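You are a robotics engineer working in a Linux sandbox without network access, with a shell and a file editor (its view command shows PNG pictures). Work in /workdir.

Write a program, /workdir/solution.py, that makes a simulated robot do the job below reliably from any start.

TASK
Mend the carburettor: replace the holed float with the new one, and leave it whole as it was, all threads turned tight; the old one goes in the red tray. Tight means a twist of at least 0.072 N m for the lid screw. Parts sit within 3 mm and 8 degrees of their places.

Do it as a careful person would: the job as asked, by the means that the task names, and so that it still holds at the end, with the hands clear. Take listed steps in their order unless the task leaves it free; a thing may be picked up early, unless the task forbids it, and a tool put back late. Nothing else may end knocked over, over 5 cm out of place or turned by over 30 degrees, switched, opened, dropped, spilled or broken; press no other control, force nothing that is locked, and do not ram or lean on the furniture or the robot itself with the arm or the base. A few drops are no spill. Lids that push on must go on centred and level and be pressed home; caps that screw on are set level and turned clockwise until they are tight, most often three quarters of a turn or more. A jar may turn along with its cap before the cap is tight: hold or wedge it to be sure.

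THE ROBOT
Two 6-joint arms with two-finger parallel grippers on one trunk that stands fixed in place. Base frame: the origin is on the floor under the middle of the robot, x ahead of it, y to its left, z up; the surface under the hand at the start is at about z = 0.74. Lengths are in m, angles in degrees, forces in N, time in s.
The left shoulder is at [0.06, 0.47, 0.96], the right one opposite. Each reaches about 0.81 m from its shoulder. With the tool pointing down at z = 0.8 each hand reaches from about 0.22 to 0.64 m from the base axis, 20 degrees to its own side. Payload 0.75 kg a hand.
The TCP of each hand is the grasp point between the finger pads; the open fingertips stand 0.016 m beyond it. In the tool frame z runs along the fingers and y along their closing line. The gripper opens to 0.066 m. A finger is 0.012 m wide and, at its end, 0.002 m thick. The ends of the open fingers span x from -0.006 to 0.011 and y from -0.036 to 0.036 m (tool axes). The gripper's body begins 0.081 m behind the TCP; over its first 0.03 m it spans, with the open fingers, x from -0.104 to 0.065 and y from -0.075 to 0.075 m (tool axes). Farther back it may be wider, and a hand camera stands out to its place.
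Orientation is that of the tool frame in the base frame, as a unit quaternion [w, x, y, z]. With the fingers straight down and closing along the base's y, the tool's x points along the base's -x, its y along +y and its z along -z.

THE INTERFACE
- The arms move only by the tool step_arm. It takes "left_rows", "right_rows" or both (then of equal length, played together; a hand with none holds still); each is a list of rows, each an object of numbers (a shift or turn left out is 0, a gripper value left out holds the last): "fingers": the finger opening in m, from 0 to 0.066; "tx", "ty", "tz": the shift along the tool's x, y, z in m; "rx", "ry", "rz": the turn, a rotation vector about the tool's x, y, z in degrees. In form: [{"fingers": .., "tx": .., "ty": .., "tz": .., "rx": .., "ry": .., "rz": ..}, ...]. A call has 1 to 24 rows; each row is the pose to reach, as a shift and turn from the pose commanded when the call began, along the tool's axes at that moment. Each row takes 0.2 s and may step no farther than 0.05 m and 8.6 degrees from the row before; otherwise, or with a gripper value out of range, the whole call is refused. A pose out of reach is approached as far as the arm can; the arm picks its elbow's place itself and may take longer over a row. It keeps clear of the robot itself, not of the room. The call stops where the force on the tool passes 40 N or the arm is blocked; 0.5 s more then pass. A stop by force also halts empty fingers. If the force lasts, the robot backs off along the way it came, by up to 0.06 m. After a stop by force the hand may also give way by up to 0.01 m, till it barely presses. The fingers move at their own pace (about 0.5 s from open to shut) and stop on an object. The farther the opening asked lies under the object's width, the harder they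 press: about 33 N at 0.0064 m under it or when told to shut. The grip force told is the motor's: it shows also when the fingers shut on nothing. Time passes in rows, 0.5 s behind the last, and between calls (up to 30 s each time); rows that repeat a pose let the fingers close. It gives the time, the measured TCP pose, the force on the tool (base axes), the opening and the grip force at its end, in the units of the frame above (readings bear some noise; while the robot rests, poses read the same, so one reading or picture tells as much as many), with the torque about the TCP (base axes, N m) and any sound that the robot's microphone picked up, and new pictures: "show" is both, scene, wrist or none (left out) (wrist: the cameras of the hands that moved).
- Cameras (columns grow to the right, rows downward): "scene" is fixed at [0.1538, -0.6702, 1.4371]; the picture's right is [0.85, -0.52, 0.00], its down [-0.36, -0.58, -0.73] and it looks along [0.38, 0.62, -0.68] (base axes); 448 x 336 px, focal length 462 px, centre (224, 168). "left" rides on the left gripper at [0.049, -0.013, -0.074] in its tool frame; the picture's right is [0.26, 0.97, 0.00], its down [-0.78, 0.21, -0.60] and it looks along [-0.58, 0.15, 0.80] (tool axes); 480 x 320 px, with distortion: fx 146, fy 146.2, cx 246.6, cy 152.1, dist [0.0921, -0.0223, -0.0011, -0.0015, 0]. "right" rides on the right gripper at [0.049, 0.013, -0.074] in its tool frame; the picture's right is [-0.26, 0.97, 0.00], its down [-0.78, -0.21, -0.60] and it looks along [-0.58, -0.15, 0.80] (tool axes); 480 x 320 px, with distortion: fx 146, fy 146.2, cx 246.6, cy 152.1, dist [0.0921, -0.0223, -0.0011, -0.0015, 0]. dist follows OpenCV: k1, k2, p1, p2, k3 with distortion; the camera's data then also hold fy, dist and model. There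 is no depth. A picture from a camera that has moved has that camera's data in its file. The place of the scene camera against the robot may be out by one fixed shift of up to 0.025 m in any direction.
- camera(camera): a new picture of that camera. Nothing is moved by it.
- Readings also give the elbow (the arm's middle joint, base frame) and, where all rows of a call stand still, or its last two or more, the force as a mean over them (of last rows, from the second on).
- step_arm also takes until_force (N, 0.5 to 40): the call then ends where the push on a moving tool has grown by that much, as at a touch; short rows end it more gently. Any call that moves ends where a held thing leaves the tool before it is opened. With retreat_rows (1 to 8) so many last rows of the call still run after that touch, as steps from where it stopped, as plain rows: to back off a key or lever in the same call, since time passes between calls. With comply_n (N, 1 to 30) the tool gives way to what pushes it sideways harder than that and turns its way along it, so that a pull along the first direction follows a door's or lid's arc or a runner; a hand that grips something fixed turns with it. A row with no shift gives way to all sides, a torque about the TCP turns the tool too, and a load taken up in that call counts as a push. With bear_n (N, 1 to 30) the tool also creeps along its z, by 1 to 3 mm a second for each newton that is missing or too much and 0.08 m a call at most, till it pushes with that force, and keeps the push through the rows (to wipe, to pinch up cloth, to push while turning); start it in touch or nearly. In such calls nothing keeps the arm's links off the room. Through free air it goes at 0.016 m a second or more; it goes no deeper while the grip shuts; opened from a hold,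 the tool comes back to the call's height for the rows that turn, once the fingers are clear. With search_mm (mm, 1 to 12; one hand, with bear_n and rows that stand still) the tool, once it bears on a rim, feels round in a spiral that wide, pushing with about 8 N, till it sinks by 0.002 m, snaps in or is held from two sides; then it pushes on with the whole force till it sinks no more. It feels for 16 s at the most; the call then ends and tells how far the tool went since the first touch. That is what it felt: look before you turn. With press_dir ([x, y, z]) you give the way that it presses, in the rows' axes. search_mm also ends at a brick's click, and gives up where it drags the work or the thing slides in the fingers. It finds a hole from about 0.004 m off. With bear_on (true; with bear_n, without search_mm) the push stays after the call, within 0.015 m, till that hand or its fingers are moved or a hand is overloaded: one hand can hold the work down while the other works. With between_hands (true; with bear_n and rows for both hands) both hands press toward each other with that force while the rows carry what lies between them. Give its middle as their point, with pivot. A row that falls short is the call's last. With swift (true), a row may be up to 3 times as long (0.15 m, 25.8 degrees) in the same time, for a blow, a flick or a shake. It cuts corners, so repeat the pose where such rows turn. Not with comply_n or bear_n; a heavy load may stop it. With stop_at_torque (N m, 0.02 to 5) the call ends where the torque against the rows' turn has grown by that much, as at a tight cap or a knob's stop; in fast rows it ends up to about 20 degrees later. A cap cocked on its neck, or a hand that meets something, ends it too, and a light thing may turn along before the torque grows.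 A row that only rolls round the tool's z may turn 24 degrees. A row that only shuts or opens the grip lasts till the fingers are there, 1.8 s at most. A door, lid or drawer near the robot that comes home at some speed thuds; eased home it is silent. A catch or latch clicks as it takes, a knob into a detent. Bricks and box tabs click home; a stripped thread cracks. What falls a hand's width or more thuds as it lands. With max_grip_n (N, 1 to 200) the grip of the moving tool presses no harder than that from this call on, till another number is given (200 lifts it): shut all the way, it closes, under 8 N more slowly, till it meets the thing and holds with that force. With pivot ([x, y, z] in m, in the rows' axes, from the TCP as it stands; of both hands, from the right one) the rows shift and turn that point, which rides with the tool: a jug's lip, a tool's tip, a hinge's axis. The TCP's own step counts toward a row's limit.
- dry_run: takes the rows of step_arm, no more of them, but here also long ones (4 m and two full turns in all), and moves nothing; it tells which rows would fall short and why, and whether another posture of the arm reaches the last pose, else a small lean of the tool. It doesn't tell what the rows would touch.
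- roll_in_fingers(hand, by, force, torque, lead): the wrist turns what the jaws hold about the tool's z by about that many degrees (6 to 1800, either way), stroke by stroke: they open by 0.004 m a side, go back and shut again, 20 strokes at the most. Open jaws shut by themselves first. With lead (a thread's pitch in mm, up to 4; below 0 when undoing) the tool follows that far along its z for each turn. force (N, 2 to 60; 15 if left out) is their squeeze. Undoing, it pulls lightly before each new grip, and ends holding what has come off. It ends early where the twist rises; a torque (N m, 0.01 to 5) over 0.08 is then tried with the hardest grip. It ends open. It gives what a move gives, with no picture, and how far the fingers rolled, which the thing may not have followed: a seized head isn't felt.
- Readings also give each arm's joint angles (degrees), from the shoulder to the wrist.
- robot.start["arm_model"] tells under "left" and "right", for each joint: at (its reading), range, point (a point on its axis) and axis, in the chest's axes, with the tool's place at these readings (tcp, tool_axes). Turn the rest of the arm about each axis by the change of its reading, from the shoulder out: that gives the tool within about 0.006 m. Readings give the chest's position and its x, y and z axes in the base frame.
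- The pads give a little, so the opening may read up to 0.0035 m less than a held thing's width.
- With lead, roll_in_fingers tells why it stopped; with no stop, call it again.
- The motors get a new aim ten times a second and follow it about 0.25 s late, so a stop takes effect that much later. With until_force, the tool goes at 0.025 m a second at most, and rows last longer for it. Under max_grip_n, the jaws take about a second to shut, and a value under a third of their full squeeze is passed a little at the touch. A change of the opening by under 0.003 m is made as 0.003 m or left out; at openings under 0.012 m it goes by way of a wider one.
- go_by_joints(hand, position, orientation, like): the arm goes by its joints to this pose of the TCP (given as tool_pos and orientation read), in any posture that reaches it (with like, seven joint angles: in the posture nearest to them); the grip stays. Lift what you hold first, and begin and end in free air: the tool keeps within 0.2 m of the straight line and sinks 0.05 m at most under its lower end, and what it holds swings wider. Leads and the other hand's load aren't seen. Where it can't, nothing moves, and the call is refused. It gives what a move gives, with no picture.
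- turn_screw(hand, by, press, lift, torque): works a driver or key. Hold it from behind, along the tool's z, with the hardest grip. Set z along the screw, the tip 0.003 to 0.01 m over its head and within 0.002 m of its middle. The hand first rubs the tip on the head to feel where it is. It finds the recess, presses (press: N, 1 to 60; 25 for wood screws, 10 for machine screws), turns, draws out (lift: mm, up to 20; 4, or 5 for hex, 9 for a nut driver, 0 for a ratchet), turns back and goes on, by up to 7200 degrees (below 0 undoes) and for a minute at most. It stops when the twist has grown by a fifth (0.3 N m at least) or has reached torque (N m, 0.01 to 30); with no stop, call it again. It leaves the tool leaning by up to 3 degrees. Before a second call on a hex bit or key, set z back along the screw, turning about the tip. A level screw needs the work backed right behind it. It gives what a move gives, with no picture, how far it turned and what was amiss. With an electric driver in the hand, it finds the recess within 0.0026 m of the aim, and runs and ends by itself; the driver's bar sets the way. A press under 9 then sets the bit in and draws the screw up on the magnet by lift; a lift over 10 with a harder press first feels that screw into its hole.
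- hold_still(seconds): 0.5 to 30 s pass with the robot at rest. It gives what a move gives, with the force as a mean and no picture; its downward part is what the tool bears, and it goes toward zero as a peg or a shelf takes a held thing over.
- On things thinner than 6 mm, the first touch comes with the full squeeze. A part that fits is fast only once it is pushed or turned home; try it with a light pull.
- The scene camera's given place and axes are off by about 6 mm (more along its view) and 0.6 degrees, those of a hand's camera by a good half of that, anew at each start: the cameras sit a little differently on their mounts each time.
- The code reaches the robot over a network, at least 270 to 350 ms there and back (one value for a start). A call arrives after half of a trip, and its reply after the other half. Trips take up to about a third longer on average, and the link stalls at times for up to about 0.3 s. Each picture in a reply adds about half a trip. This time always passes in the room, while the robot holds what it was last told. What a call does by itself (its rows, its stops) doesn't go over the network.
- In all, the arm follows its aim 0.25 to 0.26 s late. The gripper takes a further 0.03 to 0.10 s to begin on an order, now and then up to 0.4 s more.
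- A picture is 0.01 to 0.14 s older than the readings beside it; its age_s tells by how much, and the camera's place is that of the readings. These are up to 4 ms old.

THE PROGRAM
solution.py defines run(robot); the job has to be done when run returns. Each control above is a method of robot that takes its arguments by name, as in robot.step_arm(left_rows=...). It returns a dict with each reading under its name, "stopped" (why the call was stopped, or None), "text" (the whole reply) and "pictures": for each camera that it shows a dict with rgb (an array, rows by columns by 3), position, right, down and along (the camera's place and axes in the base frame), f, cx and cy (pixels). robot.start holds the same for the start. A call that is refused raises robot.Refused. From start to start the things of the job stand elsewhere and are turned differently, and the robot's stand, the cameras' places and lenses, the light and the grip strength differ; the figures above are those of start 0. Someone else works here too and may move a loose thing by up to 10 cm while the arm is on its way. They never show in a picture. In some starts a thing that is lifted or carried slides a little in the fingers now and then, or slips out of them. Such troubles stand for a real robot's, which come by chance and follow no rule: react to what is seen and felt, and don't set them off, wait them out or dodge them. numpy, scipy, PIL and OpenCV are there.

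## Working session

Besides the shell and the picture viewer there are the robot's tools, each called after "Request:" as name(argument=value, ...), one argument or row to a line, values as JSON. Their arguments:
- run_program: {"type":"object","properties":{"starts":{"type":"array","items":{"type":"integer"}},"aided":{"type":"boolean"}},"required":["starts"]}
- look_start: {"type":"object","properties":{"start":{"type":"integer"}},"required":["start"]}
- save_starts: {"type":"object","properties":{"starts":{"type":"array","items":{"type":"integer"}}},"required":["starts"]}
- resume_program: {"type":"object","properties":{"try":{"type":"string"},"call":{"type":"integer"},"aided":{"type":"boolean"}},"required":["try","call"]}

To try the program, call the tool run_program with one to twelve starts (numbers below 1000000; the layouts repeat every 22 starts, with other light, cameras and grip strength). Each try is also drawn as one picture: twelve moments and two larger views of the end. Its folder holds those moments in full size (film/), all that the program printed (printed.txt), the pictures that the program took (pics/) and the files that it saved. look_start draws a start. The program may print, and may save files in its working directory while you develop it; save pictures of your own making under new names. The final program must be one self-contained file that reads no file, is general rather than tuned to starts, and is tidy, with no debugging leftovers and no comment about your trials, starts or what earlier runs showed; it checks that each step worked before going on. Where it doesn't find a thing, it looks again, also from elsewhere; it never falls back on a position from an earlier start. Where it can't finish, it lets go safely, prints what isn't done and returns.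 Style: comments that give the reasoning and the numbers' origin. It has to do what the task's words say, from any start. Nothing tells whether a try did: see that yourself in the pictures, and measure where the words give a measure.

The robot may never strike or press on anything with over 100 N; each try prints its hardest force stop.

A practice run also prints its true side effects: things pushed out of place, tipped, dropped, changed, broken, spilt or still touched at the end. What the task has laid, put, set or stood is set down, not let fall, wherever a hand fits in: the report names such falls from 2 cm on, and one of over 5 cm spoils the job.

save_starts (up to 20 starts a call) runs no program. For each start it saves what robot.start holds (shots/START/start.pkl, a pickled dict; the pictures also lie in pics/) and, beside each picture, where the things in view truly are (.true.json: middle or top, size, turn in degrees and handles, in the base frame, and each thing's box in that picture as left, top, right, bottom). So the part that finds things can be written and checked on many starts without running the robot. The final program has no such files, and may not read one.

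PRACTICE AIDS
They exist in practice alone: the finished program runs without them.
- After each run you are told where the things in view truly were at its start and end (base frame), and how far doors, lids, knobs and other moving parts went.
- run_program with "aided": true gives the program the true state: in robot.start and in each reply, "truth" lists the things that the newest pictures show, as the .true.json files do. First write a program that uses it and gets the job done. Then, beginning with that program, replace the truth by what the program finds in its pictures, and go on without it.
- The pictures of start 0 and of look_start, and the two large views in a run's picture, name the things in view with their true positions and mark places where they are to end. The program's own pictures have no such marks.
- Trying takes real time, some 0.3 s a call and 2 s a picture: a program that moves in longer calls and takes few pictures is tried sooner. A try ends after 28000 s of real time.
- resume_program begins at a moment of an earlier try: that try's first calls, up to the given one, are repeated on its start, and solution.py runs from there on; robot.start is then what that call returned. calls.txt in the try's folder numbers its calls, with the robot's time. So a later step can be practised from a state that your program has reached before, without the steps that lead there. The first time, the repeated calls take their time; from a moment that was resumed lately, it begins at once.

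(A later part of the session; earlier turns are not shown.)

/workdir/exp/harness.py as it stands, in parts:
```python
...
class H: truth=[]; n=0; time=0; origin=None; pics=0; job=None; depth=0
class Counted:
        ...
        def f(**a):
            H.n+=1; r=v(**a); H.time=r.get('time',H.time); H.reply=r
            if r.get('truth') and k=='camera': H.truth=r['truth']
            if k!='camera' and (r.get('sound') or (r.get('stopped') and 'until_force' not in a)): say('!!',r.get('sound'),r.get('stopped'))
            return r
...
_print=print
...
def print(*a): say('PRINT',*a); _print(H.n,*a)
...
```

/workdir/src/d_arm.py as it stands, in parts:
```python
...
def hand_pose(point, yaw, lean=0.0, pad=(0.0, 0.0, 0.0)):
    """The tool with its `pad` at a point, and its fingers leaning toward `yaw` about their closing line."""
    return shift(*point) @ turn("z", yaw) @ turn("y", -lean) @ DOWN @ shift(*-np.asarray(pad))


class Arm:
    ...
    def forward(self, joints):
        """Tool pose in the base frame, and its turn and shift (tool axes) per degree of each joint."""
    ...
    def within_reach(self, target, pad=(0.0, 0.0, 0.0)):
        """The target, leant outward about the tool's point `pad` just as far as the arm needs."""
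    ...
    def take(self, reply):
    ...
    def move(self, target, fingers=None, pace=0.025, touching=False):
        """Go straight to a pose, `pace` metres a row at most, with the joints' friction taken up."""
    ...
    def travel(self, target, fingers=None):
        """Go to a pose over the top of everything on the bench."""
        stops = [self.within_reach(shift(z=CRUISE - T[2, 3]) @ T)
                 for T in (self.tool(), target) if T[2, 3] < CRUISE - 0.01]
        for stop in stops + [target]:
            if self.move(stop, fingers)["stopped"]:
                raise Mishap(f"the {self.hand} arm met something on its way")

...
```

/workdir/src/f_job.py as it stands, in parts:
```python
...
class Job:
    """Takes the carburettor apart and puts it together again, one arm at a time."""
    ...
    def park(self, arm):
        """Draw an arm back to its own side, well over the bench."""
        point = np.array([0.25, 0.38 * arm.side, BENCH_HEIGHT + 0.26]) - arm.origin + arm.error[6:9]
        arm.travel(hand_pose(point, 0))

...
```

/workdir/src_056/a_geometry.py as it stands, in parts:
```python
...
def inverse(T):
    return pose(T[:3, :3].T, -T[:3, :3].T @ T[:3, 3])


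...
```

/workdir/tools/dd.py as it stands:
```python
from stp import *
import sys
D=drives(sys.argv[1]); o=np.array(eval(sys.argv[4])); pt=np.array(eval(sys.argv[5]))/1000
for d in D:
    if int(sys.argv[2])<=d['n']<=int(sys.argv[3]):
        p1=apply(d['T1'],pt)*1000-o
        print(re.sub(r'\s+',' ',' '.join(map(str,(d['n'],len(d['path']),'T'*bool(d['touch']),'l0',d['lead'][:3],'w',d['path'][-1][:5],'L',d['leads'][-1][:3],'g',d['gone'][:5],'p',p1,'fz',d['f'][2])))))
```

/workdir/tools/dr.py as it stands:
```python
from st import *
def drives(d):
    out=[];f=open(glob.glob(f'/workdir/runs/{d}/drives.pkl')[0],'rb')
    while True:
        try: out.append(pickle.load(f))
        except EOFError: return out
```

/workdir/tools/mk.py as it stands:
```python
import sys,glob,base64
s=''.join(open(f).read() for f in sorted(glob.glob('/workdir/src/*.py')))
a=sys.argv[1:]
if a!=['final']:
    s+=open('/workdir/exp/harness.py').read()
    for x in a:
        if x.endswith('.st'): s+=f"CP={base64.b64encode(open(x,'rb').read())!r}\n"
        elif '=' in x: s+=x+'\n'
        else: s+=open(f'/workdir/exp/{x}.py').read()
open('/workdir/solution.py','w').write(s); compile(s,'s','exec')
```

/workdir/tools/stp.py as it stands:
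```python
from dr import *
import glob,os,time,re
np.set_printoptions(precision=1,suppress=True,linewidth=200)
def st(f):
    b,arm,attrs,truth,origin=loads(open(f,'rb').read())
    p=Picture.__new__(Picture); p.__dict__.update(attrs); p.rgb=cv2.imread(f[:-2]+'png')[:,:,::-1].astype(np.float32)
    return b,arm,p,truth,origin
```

```bash
cd /workdir && ./py tools/dd.py 061_start3 420 474 "(0,31,69)" "(3,0,26)" | cut -c1-170; ./py tools/dd.py 061_start3 588 597 "(0,31,69)" "(3,0,26)"; ./py -c "
from stp import *
print([ (d['n'],round(d['j'][2])) for d in drives('061_start3') if 420<=d['n']<=474])"
```

```text
420 8 l0 [-0.1 -0.3 -0.4] w [-0. -9.6 -6.6 0.1 16.2] L [-0.2 -0.8 -0.4] g [ 0.1 -10.9 -5.2 0. 15.4] p [ 17.8 -167.2 74.5] fz -3.6
421 10 l0 [-0.2 -0.4 0.1] w [ 13.8 24.6 -43.6 0.5 15.6] L [ 0.3 0.8 -0.4] g [ 13.9 25.7 -47.4 0.3 17.3] p [ 2.8 5.4 78.7] fz 2.0
422 5 l0 [ 0.1 0.8 -0.3] w [-0.2 2.1 3.6 0.1 -2.7] L [-0.3 0.8 0.4] g [ 0. 2.5 3. 0.2 -2.1] p [-2.5 0.4 37.3] fz 1.7
424 6 l0 [-0.3 0.8 -0.4] w [-0.2 1.2 1. -0.2 -1.7] L [-0.3 0.8 0.4] g [-0.3 0.6 3.5 -0.1 -3. ] p [-2. -4.7 13.1] fz 1.2
425 4 l0 [-0.2 -0.1 0.4] w [ 0. 1.1 -1.5 0.2 -0. ] L [0. 0.8 0.2] g [ 0. 2.4 -2.5 0.2 0.8] p [-1.7 -3.3 1.1] fz 0.8
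427 4 l0 [0. 0.8 0.2] w [-0.4 -1.6 3.2 -0.4 -4.1] L [-0.3 0.8 0.2] g [-0.1 -0.6 1.6 -0.4 -3. ] p [ 4.4 -0.4 -1.4] fz 3.7
428 24 l0 [-0.6 0.3 1. ] w [ 0. 1.4 -1.6 -0.8 0.8] L [0. 0.8 0.2] g [-0.1 0.9 -1.5 -1. 0.6] p [ 9.2 -1.1 -1.4] fz 2.3
429 24 l0 [0. 1.3 0.2] w [ 0. 0.4 -0.1 0.2 0.4] L [0. 0.8 0.2] g [-0.1 0.2 -0.4 0.1 0.2] p [10.5 -1.4 -1.6] fz 6.8
430 24 l0 [0.1 0.9 0.5] w [ 0. 0.3 0.8 0.6 -0.3] L [0. 0.8 0.2] g [-0.1 -0.4 0.7 0.4 -0.8] p [10.6 -0.7 -1.7] fz 4.2
431 9 l0 [0.1 1.5 0.2] w [ 0. -2.6 -0.5 -0. 2.2] L [ 0. -0.8 -0.4] g [ 0. -3. -0.4 -0.3 2. ] p [12. -0.2 31.6] fz -3.9
433 6 l0 [ 0. -0.6 -0.1] w [ 0.4 0.2 2. 0.9 -0.3] L [0.3 0.8 0.4] g [ 0.4 0.3 1.8 0.9 -0.8] p [ 3. 1. 19.8] fz 1.5
434 4 l0 [0.3 0.2 0.4] w [ 0. 1.8 -2.5 0. 2.2] L [0. 0.8 0.2] g [ 0. 2.2 -2.3 0. 2.1] p [ 0.5 -2.3 8.7] fz 0.5
435 4 l0 [0. 0.8 0.2] w [ 0. -0.3 0.3 0. -0.7] L [0. 0.8 0.2] g [ 0. 0. -0.3 0.2 -0.3] p [ 1.3 -0. 9.6] fz 0.5
437 4 l0 [0. 0.6 0.5] w [ 0. -0.1 0.9 -0.2 -1. ] L [0. 0.8 0.2] g [ 0. 0.1 0.9 -0.1 -1. ] p [ 1.8 -0.5 4.3] fz 0.8
438 4 l0 [0. 0.7 0.2] w [ 0. 0.1 0.5 -0. -0.6] L [0. 0.8 0.2] g [ 0. 0. 0.5 0. -0.4] p [ 1.4 -0.9 1.4] fz -0.1
439 24 l0 [-0. 0.8 0.2] w [ 0. 0.2 0.5 -0.1 -0.8] L [0. 0.8 0.2] g [ 0. 0.3 0.5 -0.2 -1. ] p [ 2.1 -0.5 -4.5] fz 1.3
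440 24 l0 [-0.1 0.7 0.1] w [ 0. -0. 0.6 -0. -0.7] L [0. 0.8 0.2] g [ 0.1 0. 0.8 0. -0.6] p [ 0.7 -1.1 -9. ] fz 4.4
441 5 l0 [-0.1 0.7 0. ] w [ 0. -0.6 0.4 0.1 -0.1] L [ 0.1 -0.8 0.4] g [ 0. -1. 1. 0.1 -0.1] p [-0.1 -1.9 -3.1] fz -2.3
442 24 l0 [ 0.2 -0.3 -0.2] w [ 0. 0.6 -0.5 0.2 -0.1] L [0. 0.8 0.2] g [ 0. 0.5 -0.8 0.2 0.3] p [ 0.2 -0.9 -4.4] fz 0.9
443 24 l0 [0. 0.9 0.5] w [ 0. 0.2 0.8 0.1 -1.1] L [0. 0.8 0.2] g [-0.2 0.4 0. 0.1 -0.4] p [ 1.2 -1.3 -8.5] fz 6.7
445 2 l0 [0.1 0.6 1. ] w [0. 0. 0. 0. 0.] L [0. 0. 0.] g [ 0. -0.2 -0.1 0.1 0.5] p [ 0. -1.8 -5.9] fz -1.5
446 9 l0 [-0. 0.2 0.1] w [ 0. -2.8 -0.3 -0. 2.1] L [ 0. -0.8 -0.4] g [ 0. -3. -0.2 0.1 2.5] p [-0.7 -2.3 26.2] fz -2.9
447 5 l0 [ 0. -0.1 -0.4] w [-0. -3.3 -1.9 -0. 3.2] L [-0. -0.8 -0.4] g [ 0. -3.7 -2.8 -0.1 3.2] p [ 2.1 0.9 78.7] fz -0.4
448 4 l0 [-0. -0.3 0.3] w [ 0.2 0.3 1.2 -0.3 -0.8] L [0.3 0.8 0.4] g [ 0.2 0. 0.8 -0.3 -0.9] p [ 2.2 1.5 73.6] fz 2.1
449 5 l0 [0.3 0.8 0.4] w [ 0. 3.5 0. -0.1 -0.8] L [ 0.3 0.8 -0.4] g [ 0.1 3. 0.1 -0.1 -1. ] p [ 0.7 1. 42.8] fz -1.2
451 7 l0 [0.2 0.8 0. ] w [-0.1 2.5 -0.4 0.1 -0.3] L [-0.3 0.8 -0.4] g [-0.2 1.6 0.6 0.2 -0.7] p [-0.1 -1.7 23.1] fz -0.1
452 4 l0 [-0.2 0.8 -0.4] w [ 0. 0.7 -0.6 0.1 0.1] L [0. 0.8 0.2] g [ 0. 1.1 -0.6 0.2 0.2] p [-1.3 -1.9 14.6] fz -0.7
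453 4 l0 [0. 0.8 0.2] w [ 0. -0.4 0.8 -0.1 -0.9] L [0. 0.8 0.2] g [ 0. 0.3 0.1 -0.3 -0.6] p [ 0.4 -1.6 11.6] fz 0.2
454 4 l0 [-0. 0.5 0.5] w [ 0. -0.3 1. 0.2 -0.9] L [0. 0.8 0.2] g [ 0. 0. 0.1 0.2 -0.3] p [ 0.2 -0.7 10.9] fz 0.3
456 4 l0 [-0. 0.5 0.8] w [ 0. -0.5 2. -0. -1.6] L [0. 0.8 0.2] g [ 0. 0.3 0.9 -0.2 -1.4] p [ 1.3 -0.4 3.2] fz 1.3
457 4 l0 [0. 0.2 1. ] w [ 0. -0.5 1.4 0.2 -0.8] L [0. 0.8 0.2] g [ 0. 0. 0.2 0.2 -0.3] p [1. 0.2 2.2] fz 1.2
458 4 l0 [0. 0.4 1.2] w [ 0. -0.5 1.8 0. -1.3] L [0. 0.8 0.2] g [ 0. 0. 1.5 0. -1.1] p [-0.2 -1.4 -5.9] fz 0.5
459 4 l0 [0. 0.3 0.6] w [ 0. -0.1 0.6 0. -0.6] L [0. 0.8 0.2] g [ 0. 0.1 0.4 0. -0.8] p [ 0.6 -1.2 -8.5] fz 0.9
460 4 l0 [0.1 0.6 0.3] w [ 0. 0.1 0.2 0.1 -0.2] L [0. 0.8 0.2] g [-0.1 -0.1 0.3 0.1 -0.2] p [ 0.7 -1.2 -8.6] fz 6.6
462 2 l0 [0. 1. 0.1] w [0. 0. 0. 0. 0.] L [0. 0. 0.] g [ 0. 0. -0.1 0. 0.1] p [ 0.6 -1.1 -8.6] fz -0.2
463 10 l0 [-0. -0. 0.1] w [ 0. -1.1 -3.5 0. 4.7] L [ 0. -0.8 -0.4] g [ 0. -2.1 -2.5 0. 4. ] p [ 0.6 -0.8 25.7] fz -1.5
464 5 l0 [-0. -0.5 -0.1] w [-0. -3.3 -2. 0. 3.3] L [-0. -0.8 -0.4] g [ 0. -3.4 -2.9 0. 3.8] p [ 1.9 0.8 76.2] fz -2.7
465 4 l0 [-0. 0. -0.4] w [ 0.1 -0.6 2.4 -0.3 -1.5] L [ 0.3 -0.8 0.4] g [ 0.2 -1. 2.4 -0.4 -1.6] p [ 1.2 0.2 73.1] fz 0.9
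466 5 l0 [ 0.3 -0.6 0.4] w [-0. 3.4 0. 0.1 -1. ] L [-0.2 0.8 -0.4] g [ 0. 2.7 0.6 0. -1.5] p [ 0.7 -0.9 42.4] fz -0.1
468 7 l0 [-0.2 0.8 -0. ] w [ 0. 3. -1.5 0.1 0.2] L [ 0.2 0.8 -0.4] g [ 0. 3.1 -2.5 0.2 0.4] p [ 1.8 1.5 23.6] fz 1.8
469 4 l0 [0.2 0.8 0.3] w [ 0. -0.1 1.1 0. -0.2] L [0. 0.8 0.2] g [0. 0.3 0.4 0.1 0.2] p [-0.5 -0.3 18.8] fz -0.3
470 4 l0 [-0. 0.8 0.2] w [ 0. -0.4 1.7 -0.2 -1.4] L [0. 0.8 0.2] g [ 0. 0.2 1.2 -0.1 -1.3] p [-0.7 -1.2 10.4] fz 1.3
471 4 l0 [0. 0.5 0.4] w [ 0. -0.5 1.2 -0.1 -1.1] L [0. 0.8 0.2] g [ 0. 0.1 1.8 -0.2 -1.7] p [-1.1 -2.5 0.1] fz -0.5
473 4 l0 [-0. 0.3 -0.2] w [-0.5 -0.5 0.8 0. -1.9] L [-0.3 0.8 0.2] g [-0.5 -0.1 0.5 0.3 -1.6] p [ 4.7 -1.8 -2. ] fz 1.2
474 24 l0 [-0.4 0.5 0.4] w [ 0. 1.8 -2.4 -0.4 1.2] L [0. 0.8 0.2] g [ 0. 1.2 -2.4 -0.5 0.9] p [ 8.4 -0.2 -2. ] fz 5.5
588 5 l0 [0.3 0.8 0.3] w [-0. 4. -0.8 0.2 -0.7] L [-0.2 0.8 -0.4] g [ 0. 3.4 -0.7 0.1 -1.2] p [ 1.4 2.6 43.7] fz 0.6
590 7 l0 [-0.2 0.8 0.3] w [ 0.1 0.7 3. -0.2 -2.9] L [0.3 0.8 0.4] g [ 0.1 0.9 3.1 -0.1 -2.9] p [-1.1 0.9 17.5] fz 1.9
591 4 l0 [0.3 0.5 0.4] w [ 0. 1.6 -2.4 -0.3 1.5] L [0. 0.8 0.2] g [ 0. 1.6 -1.7 -0.1 0.9] p [-0.9 0.1 10.5] fz 1.5
592 4 l0 [0. 0.8 0.2] w [ 0. 0.3 -0.4 -0.1 0.1] L [0. 0.8 0.2] g [ 0. 0.9 -1.8 0. 1.2] p [-0.2 0.6 9.9] fz 0.6
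594 4 l0 [-0. 0.4 0.9] w [ 0. -1. 2.8 0. -2.3] L [0. 0.8 0.2] g [ 0. 0.7 -0.5 -0.1 0. ] p [0.3 0.7 5.9] fz -0.1
595 4 l0 [ 0. -0.3 2.4] w [ 0. -1.4 3.7 0.1 -3. ] L [0. 0.8 0.2] g [ 0. -0.5 3.3 0. -2.9] p [-0.9 -0.6 -6.4] fz 1.0
596 4 l0 [-0. 0.1 0.5] w [ 0. -0.4 1. 0.1 -1.1] L [0. 0.8 0.2] g [-0.1 -0.2 0.9 0. -1.2] p [ 0.6 0.1 -9. ] fz 0.9
597 4 l0 [0.1 0.6 0.3] w [ 0. -0. 0.4 0.2 -0.4] L [0. 0.8 0.2] g [ 0. 0. 0. 0.1 -0.2] p [ 0.8 0.8 -9. ] fz 6.0
[(420, 83), (421, 78), (422, 31), (424, 34), (425, 37), (427, 35), (428, 36), (429, 35), (430, 34), (431, 35), (433, 35), (434, 36), (435, 34), (437, 34), (438, 35), (439, 35), (440, 36), (441, 37), (442, 38), (443, 37), (445, 37), (446, 37), (447, 36), (448, 34), (449, 34), (451, 35), (452, 35), (453, 35), (454, 35), (456, 35), (457, 36), (458, 36), (459, 37), (460, 38), (462, 38), (463, 38), (464, 36), (465, 33), (466, 35), (468, 36), (469, 33), (470, 34), (471, 35), (473, 36), (474, 37)]
```

```bash
cd /workdir && ls -lt exp | head -8; cat exp/n1.py; ls runs/058_start3 runs/057_start3; cut -c1-220 runs/058_start3/log.txt | head -40;  cut -c1-220 runs/057_start3/*.txt | head -30
```

```text
total 220
-rw-r--r-- 1 agent agent  660 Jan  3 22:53 pk.py
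-rw-r--r-- 1 agent agent 7697 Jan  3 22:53 harness.py
-rw-r--r-- 1 agent agent 2195 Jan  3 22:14 n2.py
-rw-r--r-- 1 agent agent 1008 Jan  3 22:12 n1.py
-rw-r--r-- 1 agent agent  432 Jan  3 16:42 cyc.py
-rw-r--r-- 1 agent agent 7519 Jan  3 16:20 harness_053.py
-rw-r--r-- 1 agent agent  805 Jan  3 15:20 lidx.py

def run(robot):
    robot=Counted(robot); job=Job(robot); arm=job.arms[0]; job.park(job.arms[1])
    np.set_printoptions(precision=2,suppress=True,linewidth=250)
    P=np.array([0.43,-0.02,0.14])
    arm.travel(hand_pose(P+(0,0,.04),90)); arm.move(hand_pose(P,90),pace=.005)
    def seq(name,rows,n=12):
        J=[arm.joints]
        for k in range(n):
            arm.play(rows(k)); J.append(arm.joints)
        J=np.array(J); _print(name,J[0]); 
        for k in (1,2,3,4,5): _print('  ',k,' '.join(f'{x:4.1f}' for x in J[1:,k]-J[0,k]))
    seq('zero',lambda k:[{'tx':0.0}])
    seq('tiny',lambda k:[{'tx':1e-5*(-1)**k}])
    seq('0.1mm alt',lambda k:[{'tx':1e-4*(-1)**k}])
    seq('0.2mm steps',lambda k:[{'tx':2e-4}],16)
    seq('1mm z alt',lambda k:[{'tz':1e-3*(-1)**k}])
    seq('roll 1 alt',lambda k:[{'rz':1.0*(-1)**k}])
    seq('3mm z alt',lambda k:[{'tz':3e-3*(-1)**k}])
    seq('3mm z alt hold',lambda k:[{'tz':3e-3*(-1)**k}]*6)
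    seq('3mm z there and back',lambda k:[{'tz':3e-3},{'tz':0.0}])
runs/057_start3:
calls.txt
drives.pkl
film
film.png
log.txt
pics
printed.txt
solution.py

runs/058_start3:
calls.txt
drives.pkl
film
film.png
log.txt
pics
printed.txt
solution.py
   0      0  > park left
1 3.1 s step_arm
2 7.4 s step_arm
3 10.8 s step_arm
4 11.8 s step_arm
5 12.9 s step_arm
6 14.0 s step_arm
7 15.1 s step_arm
8 16.1 s step_arm
9 17.2 s step_arm
10 18.3 s step_arm
11 19.5 s step_arm
12 20.6 s step_arm
13 21.6 s step_arm
14 22.7 s step_arm
15 23.8 s step_arm
16 24.9 s step_arm
17 25.9 s step_arm
18 27.0 s step_arm
19 28.1 s step_arm
20 29.1 s step_arm
21 30.2 s step_arm
22 31.3 s step_arm
23 32.4 s step_arm
24 33.5 s step_arm
25 34.6 s step_arm
26 35.7 s step_arm
27 36.8 s step_arm
28 37.8 s step_arm
29 38.9 s step_arm
30 40.0 s step_arm
```

```bash
cd /workdir && cat runs/057_start3/printed.txt | cut -c1-150; cat /tmp/a9.py; ./py /tmp/a9.py 058;  ./py /tmp/a9.py 059
```

```text
zero [ 50.7  57.5  33.3  -0.1  90.3 -39.5]
   1  0.0  0.0  0.0  0.0  0.0  0.0  0.0  0.0  0.0  0.0  0.0  0.0
   2  0.0  0.0  0.0  0.0  0.0  0.0  0.0  0.0  0.0  0.0  0.0  0.0
   3  0.0  0.0  0.0  0.0  0.0  0.0  0.0  0.0  0.0  0.0  0.0  0.0
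   4  0.0  0.0  0.0  0.0  0.0  0.0  0.0  0.0  0.0  0.0  0.0  0.0
   5  0.0  0.0  0.0  0.0  0.0  0.0  0.0  0.0  0.0  0.0  0.0  0.0
tiny [ 50.7  57.5  33.3  -0.1  90.3 -39.5]
   1  0.0  0.0  0.0  0.0  0.0  0.0  0.0  0.0  0.0  0.0  0.0  0.0
   2  0.0  0.0  0.0  0.0  0.0  0.0  0.0  0.0  0.0  0.0  0.0  0.0
   3  0.0  0.0  0.0  0.0  0.0  0.0  0.0  0.0  0.0  0.0  0.0  0.0
   4  0.0  0.0  0.0  0.0  0.0  0.0  0.0  0.0  0.0  0.0  0.0  0.0
   5  0.0  0.0  0.0  0.0  0.0  0.0  0.0  0.0  0.0  0.0  0.0  0.0
0.1mm alt [ 50.7  57.5  33.3  -0.1  90.3 -39.5]
   1  0.0  0.0  0.0  0.0  0.0  0.0 -0.1 -0.1 -0.1 -0.1 -0.1 -0.1
   2  0.0  0.0  0.0  0.0  0.0  0.0 -0.6 -0.6 -0.6 -0.7 -0.7 -0.7
   3  0.0  0.0  0.0  0.0  0.0  0.0 -0.2 -0.2 -0.2 -0.2 -0.2 -0.2
   4  0.0  0.0  0.0  0.0  0.0  0.0  0.4  0.4  0.5  0.3  0.3  0.3
   5 -0.1 -0.1 -0.1 -0.1 -0.1 -0.1 -0.1 -0.1 -0.1 -0.2 -0.2 -0.2
0.2mm steps [ 50.7  57.4  32.6  -0.3  90.6 -39.7]
   1  0.0  0.0  0.0  0.1  0.1  0.0  0.0  0.0  0.0  0.0  0.0 -0.4 -0.5 -0.5 -0.5 -0.5
   2  0.0 -0.2 -0.1  0.6  1.2  1.2  1.1  1.0  1.0  1.0  1.0  2.0  2.1  2.1  2.1  2.1
   3  0.0  0.0  0.0  0.0  0.0  0.0  0.0  0.0  0.0  0.0  0.0  0.0  0.0  0.0  0.0  0.0
   4  0.0  0.2  0.0 -0.4 -0.7 -0.7 -0.4 -0.3 -0.3 -0.4 -0.4 -1.0 -1.0 -1.0 -1.0 -1.0
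   5  0.0  0.0  0.0 -0.1 -0.1 -0.1 -0.1 -0.1 -0.1 -0.1 -0.1 -0.1 -0.1 -0.1 -0.1 -0.1
1mm z alt [ 50.7  56.9  34.7  -0.3  89.6 -39.8]
   1  0.0  0.0 -0.2 -0.2 -0.2 -0.2 -0.2 -0.2 -0.6 -0.6 -0.6 -0.6
   2  0.1  0.1  0.3  0.4  0.4  0.4  0.4  0.4  1.3  0.9  0.9  0.9
   3  0.0  0.0  0.0  0.0  0.0  0.0  0.0  0.0  0.0  0.0  0.0  0.0
   4 -0.2 -0.1 -0.3 -0.3 -0.4 -0.3 -0.3 -0.3 -0.8 -0.3 -0.3 -0.3
   5  0.0  0.0  0.0  0.0  0.0  0.0  0.0  0.0  0.0  0.0  0.0  0.0
roll 1 alt [ 50.7  56.3  35.6  -0.3  89.3 -39.8]
   1 -0.1 -0.1 -0.1 -0.1 -0.1 -0.1 -0.1 -0.1 -0.1  0.0 -0.1 -0.1
   2 -0.3 -0.3 -1.0 -1.0 -1.0 -1.0 -1.0 -1.9 -1.4  0.0 -0.9 -1.0
   3  0.1  0.2  0.2  0.1  0.2  0.1  0.2  0.0  0.2  0.1  0.2  0.0
   4  0.3  0.4  0.6  0.7  0.7  0.7  0.7  1.2  0.6 -0.4  0.7  0.2
   5  0.2 -0.1  0.1 -0.1  0.1 -0.1  0.1 -0.1  0.0 -0.2  0.0 -0.2
3mm z alt [ 50.7  56.2  34.6  -0.3  89.5 -40. ]
   1  0.1  0.1  0.1  0.1  0.1  0.1  0.1  0.1  0.1  0.1  0.1  0.0
   2  0.6  0.9  1.7  1.6  1.3  1.1  1.1  1.1  1.6  1.5  1.3  1.0
   3  0.0  0.0  0.0  0.0  0.0  0.0  0.0  0.0  0.0  0.0  0.0  0.0
   4 -0.6 -0.6 -1.2 -0.6 -0.9 -0.4 -0.8 -0.8 -1.1 -0.6 -0.9 -0.2
   5  0.0  0.0  0.0  0.0  0.0  0.0  0.0  0.0  0.0 -0.1 -0.1 -0.1
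3mm z alt hold [ 50.7  56.2  35.6  -0.3  89.3 -40.1]
   1  0.1  0.0  0.0  0.0  0.0  0.0  0.1  0.1  0.1  0.1  0.1  0.1
   2 -0.1 -0.7 -0.8 -1.3 -1.4 -1.3 -0.4 -0.4  0.0  0.2  0.2  0.3
   3  0.1  0.1  0.1  0.1  0.1  0.1  0.1  0.1  0.1  0.1  0.1  0.1
   4 -0.2  0.4  0.4  0.8  0.4  0.4 -0.3  0.1 -0.6 -0.4 -0.6 -0.3
   5  0.0  0.0  0.0  0.0  0.0  0.0  0.0  0.0  0.0  0.0  0.0  0.0
3mm z there and back [ 50.7  56.3  35.9  -0.2  89.  -40.1]
   1  0.0  0.0 -0.1 -0.1 -0.1 -0.1 -0.1 -0.2 -0.1 -0.1 -0.1 -0.1
   2  0.2  0.3  0.4  0.2 -0.6 -0.7 -1.1 -1.1 -0.5 -0.5 -0.6 -0.5
   3  0.0  0.0  0.0  0.0  0.0  0.0  0.0  0.0  0.0  0.0  0.0  0.0
   4 -0.2 -0.1 -0.3  0.1  0.4  0.3  0.7  0.8  0.3  0.5  0.3  0.4
   5  0.0  0.0  0.0  0.0  0.0  0.0  0.0  0.0  0.0  0.0  0.0  0.0
import glob,numpy as np,sys
np.set_printoptions(precision=2,suppress=True,linewidth=220)
R={}
for f in glob.glob(f'runs/{sys.argv[1]}_*/log.txt'):
    for l in open(f):
        if 'RES' in l:
            w=l[l.index('RES'):].split(None,4); R.setdefault((int(w[2])>42,w[1]),[]).append((int(w[3]),eval(w[4])))
for k in sorted(R):
    a=np.vstack([x[1] for x in R[k]]); r=np.linalg.norm(a[:,:2],axis=1)
    print(k,len(a),'calls',sum(x[0] for x in R[k])/len(a),'mean',a.mean(0),'std',a.std(0),'<1.2',(r<1.2).mean(),'<2.4',(r<2.4).mean())
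(False, 'A') 30 calls 14.233333333333333 mean [-1.64 -0.41 -2.43] std [1.71 0.85 4.44] <1.2 0.2 <2.4 0.6
(False, 'B1') 30 calls 14.2 mean [0.62 0.03 1.02] std [1.43 0.46 3.79] <1.2 0.4 <2.4 0.8333333333333334
(False, 'B4') 30 calls 14.533333333333333 mean [0.84 0.05 0.64] std [1.73 0.41 3.42] <1.2 0.5 <2.4 0.7666666666666667
(False, 'E') 30 calls 7.0 mean [-0.66  0.47 -1.67] std [0.88 0.72 2.75] <1.2 0.5666666666666667 <2.4 0.9333333333333333
(False, 'F') 30 calls 4.0 mean [-0.89  0.11 -2.03] std [1.36 0.62 3.59] <1.2 0.43333333333333335 <2.4 0.8666666666666667
(True, 'A') 30 calls 11.466666666666667 mean [-0.55  0.09 -0.71] std [1.27 0.56 1.94] <1.2 0.6 <2.4 0.9
(True, 'B1') 30 calls 7.6 mean [ 0.38 -0.05  0.21] std [0.97 0.42 1.9 ] <1.2 0.7666666666666667 <2.4 0.9666666666666667
(True, 'B4') 30 calls 9.166666666666666 mean [ 0.38  0.02 -0.18] std [1.38 0.56 1.53] <1.2 0.4666666666666667 <2.4 0.9333333333333333
(True, 'E') 30 calls 7.0 mean [0.07 0.4  0.86] std [0.67 0.46 1.24] <1.2 0.8 <2.4 1.0
(True, 'F') 30 calls 4.0 mean [-0.92 -0.6  -1.6 ] std [0.86 0.56 1.16] <1.2 0.5333333333333333 <2.4 0.9
```

```bash
cd /workdir && grep -l go_by_joints exp/*.py; cat > exp/n3.py <<'EOF'

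def run(robot):
    robot=Counted(robot); job=Job(robot); arm=job.arms[0]; job.park(job.arms[1])
    np.set_printoptions(precision=2,suppress=True,linewidth=250)
    P=np.array([0.43,-0.02,0.14])
    arm.travel(arm.within_reach(hand_pose(P+(0,0,.04),90))); arm.move(hand_pose(P,90),pace=.005)
    j0=arm.joints.copy(); fix=inverse(arm.forward(j0)[0])@arm.read
    def go(j):
        T=arm.forward(j)[0]@fix; x,y,z,w=Rotation.from_matrix(T[:3,:3]).as_quat()
        r=robot.go_by_joints(hand='right',position=[float(v) for v in T[:3,3]],orientation=[float(v) for v in (w,x,y,z)],like=[float(v) for v in np.insert(j,2,0)])
        arm.take(r); return r
    def seq(name,f,n=12):
        J=[];t=H.time
        for k in range(n):
            r=go(j0+f(k)); J.append(arm.joints)
        J=np.array(J); _print(name,(H.time-t)/n); 
        for k in (0,1,2,3,4,5): _print('  ',k,' '.join(f'{x:4.1f}' for x in J[:,k]-j0[k]))
        return r
    e=np.eye(6)
    r=seq('roll alt',lambda k:e[5]*(-1)**k); _print(r['text'])
    seq('wrist steps',lambda k:e[4]*0.1*k)
    seq('shoulder steps',lambda k:e[1]*0.2*k)
    seq('elbow steps',lambda k:e[2]*0.2*k)
    seq('big roll alt',lambda k:e[5]*44*(-1)**k)
EOF
python tools/mk.py n3
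```

```text
(no output)
```

Request:
run_program(
  starts=[4],
  aided=true,
)

```text
start 4: the program ran to its end; ended at 91 s after 63 calls; force stops 0; side effects: none; picture: runs/062_start4/film.png
truly, at the start (base frame, m): new float middle [0.483, -0.065, 0.766], turned -107.0 degrees; float chamber lid middle [0.483, -0.19, 0.821], turned -90.0 degrees; lid screw middle [0.483, -0.159, 0.806], turned -90.0 degrees; lid screw middle [0.483, -0.221, 0.806], turned -90.0 degrees; red tray top [0.344, -0.039, 0.744], turned 70.0 degrees; red tray middle [0.344, -0.039, 0.751], turned -110.0 degrees; cross screwdriver middle [0.358, -0.304, 0.755], turned 51.0 degrees; screw block middle [0.547, -0.358, 0.746], turned -103.0 degrees; finned head middle [0.398, -0.55, 0.755], turned -90.0 degrees; new barrel middle [0.556, -0.565, 0.778], turned -90.0 degrees; carburettor leaflet middle [0.72, -0.249, 0.873], turned -94.0 degrees; brass washer middle [0.378, -0.66, 0.757], turned -90.0 degrees; new piston middle [0.483, -0.675, 0.762], turned -90.0 degrees; head nut middle [0.326, -0.66, 0.754], turned -90.0 degrees; black plug cap middle [0.568, -0.675, 0.761], turned -90.0 degrees; brass washer middle [0.378, -0.707, 0.757], turned -90.0 degrees
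truly, at the end (base frame, m): new float middle [0.483, -0.065, 0.766], turned -107.0 degrees; float chamber lid middle [0.483, -0.19, 0.821], turned -90.0 degrees; red tray top [0.344, -0.039, 0.744], turned 70.0 degrees; red tray middle [0.344, -0.039, 0.751], turned -110.0 degrees; cross screwdriver middle [0.358, -0.304, 0.755], turned 51.0 degrees; carburettor leaflet middle [0.72, -0.249, 0.873], turned -94.0 degrees; screw block middle [0.547, -0.358, 0.746], turned -103.0 degrees
6  0.6  0.1  0.0  0.1
   5  0.7 -0.5  0.7 -0.5  0.7 -0.4  0.8 -0.6  0.6 -0.6  0.6 -0.5
time: 25.8
left_tool_pos: [0.2461, 0.3798, 0.9968]
left_orientation: [0.001, 0.002, 1.0, 0.002]
left_ft_force: [4.1, -2.6, 1.2]
left_wrist_torque: [0.04, -0.04, 0.08]
left_gripper_width: 0.0659
left_grasp_force: 0.1
left_joint angles: [26.2, -27.9, 0.0, 128.8, -0.3, 79.2, 26.0]
left_elbow: [-0.0191, 0.509, 1.2528]
right_tool_pos: [0.4293, -0.0199, 0.8648]
right_orientation: [0.013, 0.711, -0.703, 0.003]
right_ft_force: [3.4, 4.2, 0.6]
right_wrist_torque: [-0.09, 0.02, -0.09]
right_gripper_width: 0.0659
right_grasp_force: 0.1
right_joint angles: [50.7, 58.8, 0.0, 31.1, -0.2, 91.6, -39.9]
right_elbow: [0.2419, -0.2468, 1.0642]
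chest position: [0.0, -0.0, 0.9601]
chest axes: [[1.0, 0.0, 0.0], [0.0, 1.0, 0.0], [0.0, 0.0, 1.0]]
wrist steps 1.0750000000000002
   0  0.0  0.0  0.0  0.0  0.0  0.0  0.0  0.0  0.0  0.0  0.0  0.0
   1  1.1  1.2  1.2  1.2  1.3  1.3  1.2  1.3  1.4  1.4  1.4  1.4
   2  0.3  0.1  0.2  0.2  1.2  1.2 -0.2 -0.4  0.4  0.4  0.4  0.9
   3 -0.2 -0.2 -0.2 -0.2 -0.2 -0.2 -0.1 -0.1 -0.1 -0.1 -0.1 -0.1
   4  0.5  0.3  0.3  0.3 -0.2 -0.2  1.4  1.3  0.8  0.8  0.8  0.5
   5 -0.3 -0.2 -0.2 -0.2 -0.2 -0.2 -0.3 -0.3 -0.3 -0.3 -0.3 -0.3
shoulder steps 1.0999999999999996
   0  0.0  0.0  0.0  0.0  0.0  0.0  0.0  0.0  0.0  0.0  0.0  0.0
   1  1.3  1.4  1.4  1.4  1.5  1.6  1.8  1.9  2.1  2.2  2.4  2.8
   2  0.1  0.5  1.0  1.0  1.4  0.9  0.8  1.1  0.9  1.4  1.3  1.0
   3 -0.1 -0.1  0.0 -0.1 -0.1 -0.1 -0.1 -0.1  0.0  0.0  0.1 -0.1
   4  0.6 -0.2 -0.4 -0.2 -0.8  0.2  0.2 -0.5 -0.1 -0.7 -0.3  0.0
   5 -0.1 -0.1 -0.1 -0.1 -0.1 -0.1 -0.1 -0.1 -0.1 -0.1 -0.1 -0.1
elbow steps 1.0916666666666668
   0  0.0  0.0  0.0  0.0  0.0  0.0  0.0  0.0  0.0  0.0  0.0  0.0
   1  2.3  1.9  1.8  1.8  1.6  1.7  1.7  1.7  1.8  1.6  1.6  1.7
   2  0.4  0.6  1.2  1.6  0.9  1.0  1.9  2.5  2.5  2.4  2.8  2.6
   3 -0.1 -0.1 -0.2 -0.2  0.0  0.0  0.0 -0.2 -0.2  0.0  0.0 -0.1
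   4  0.1 -0.1 -0.2 -0.5  0.4  0.1 -0.3 -0.3 -0.4  0.2 -0.1 -0.1
   5 -0.1 -0.1 -0.1 -0.1 -0.1 -0.1 -0.1 -0.1 -0.1 -0.1 -0.1 -0.1
big roll alt 2.15
   0  0.0  0.0  0.0  0.0  0.0  0.0  0.0  0.0  0.0  0.0  0.0  0.0
   1  1.4  1.5  1.4  1.5  1.5  1.5  1.5  1.4  1.5  1.4  1.4  1.5
   2  0.5  0.9  0.4  0.6  0.7  1.0  0.8  0.9  1.0  0.5  0.4  0.7
   3  0.0 -0.1  0.0 -0.1  0.1 -0.2 -0.1 -0.2 -0.1 -0.1  0.0 -0.1
   4  0.5 -0.5  0.3 -0.1 -0.3 -0.3 -0.3  0.0 -0.4  0.4  0.4 -0.2
   5 43.4 -43.5 43.7 -43.7 43.4 -43.4 43.8 -43.5 43.6 -43.6 43.6 -43.6
```

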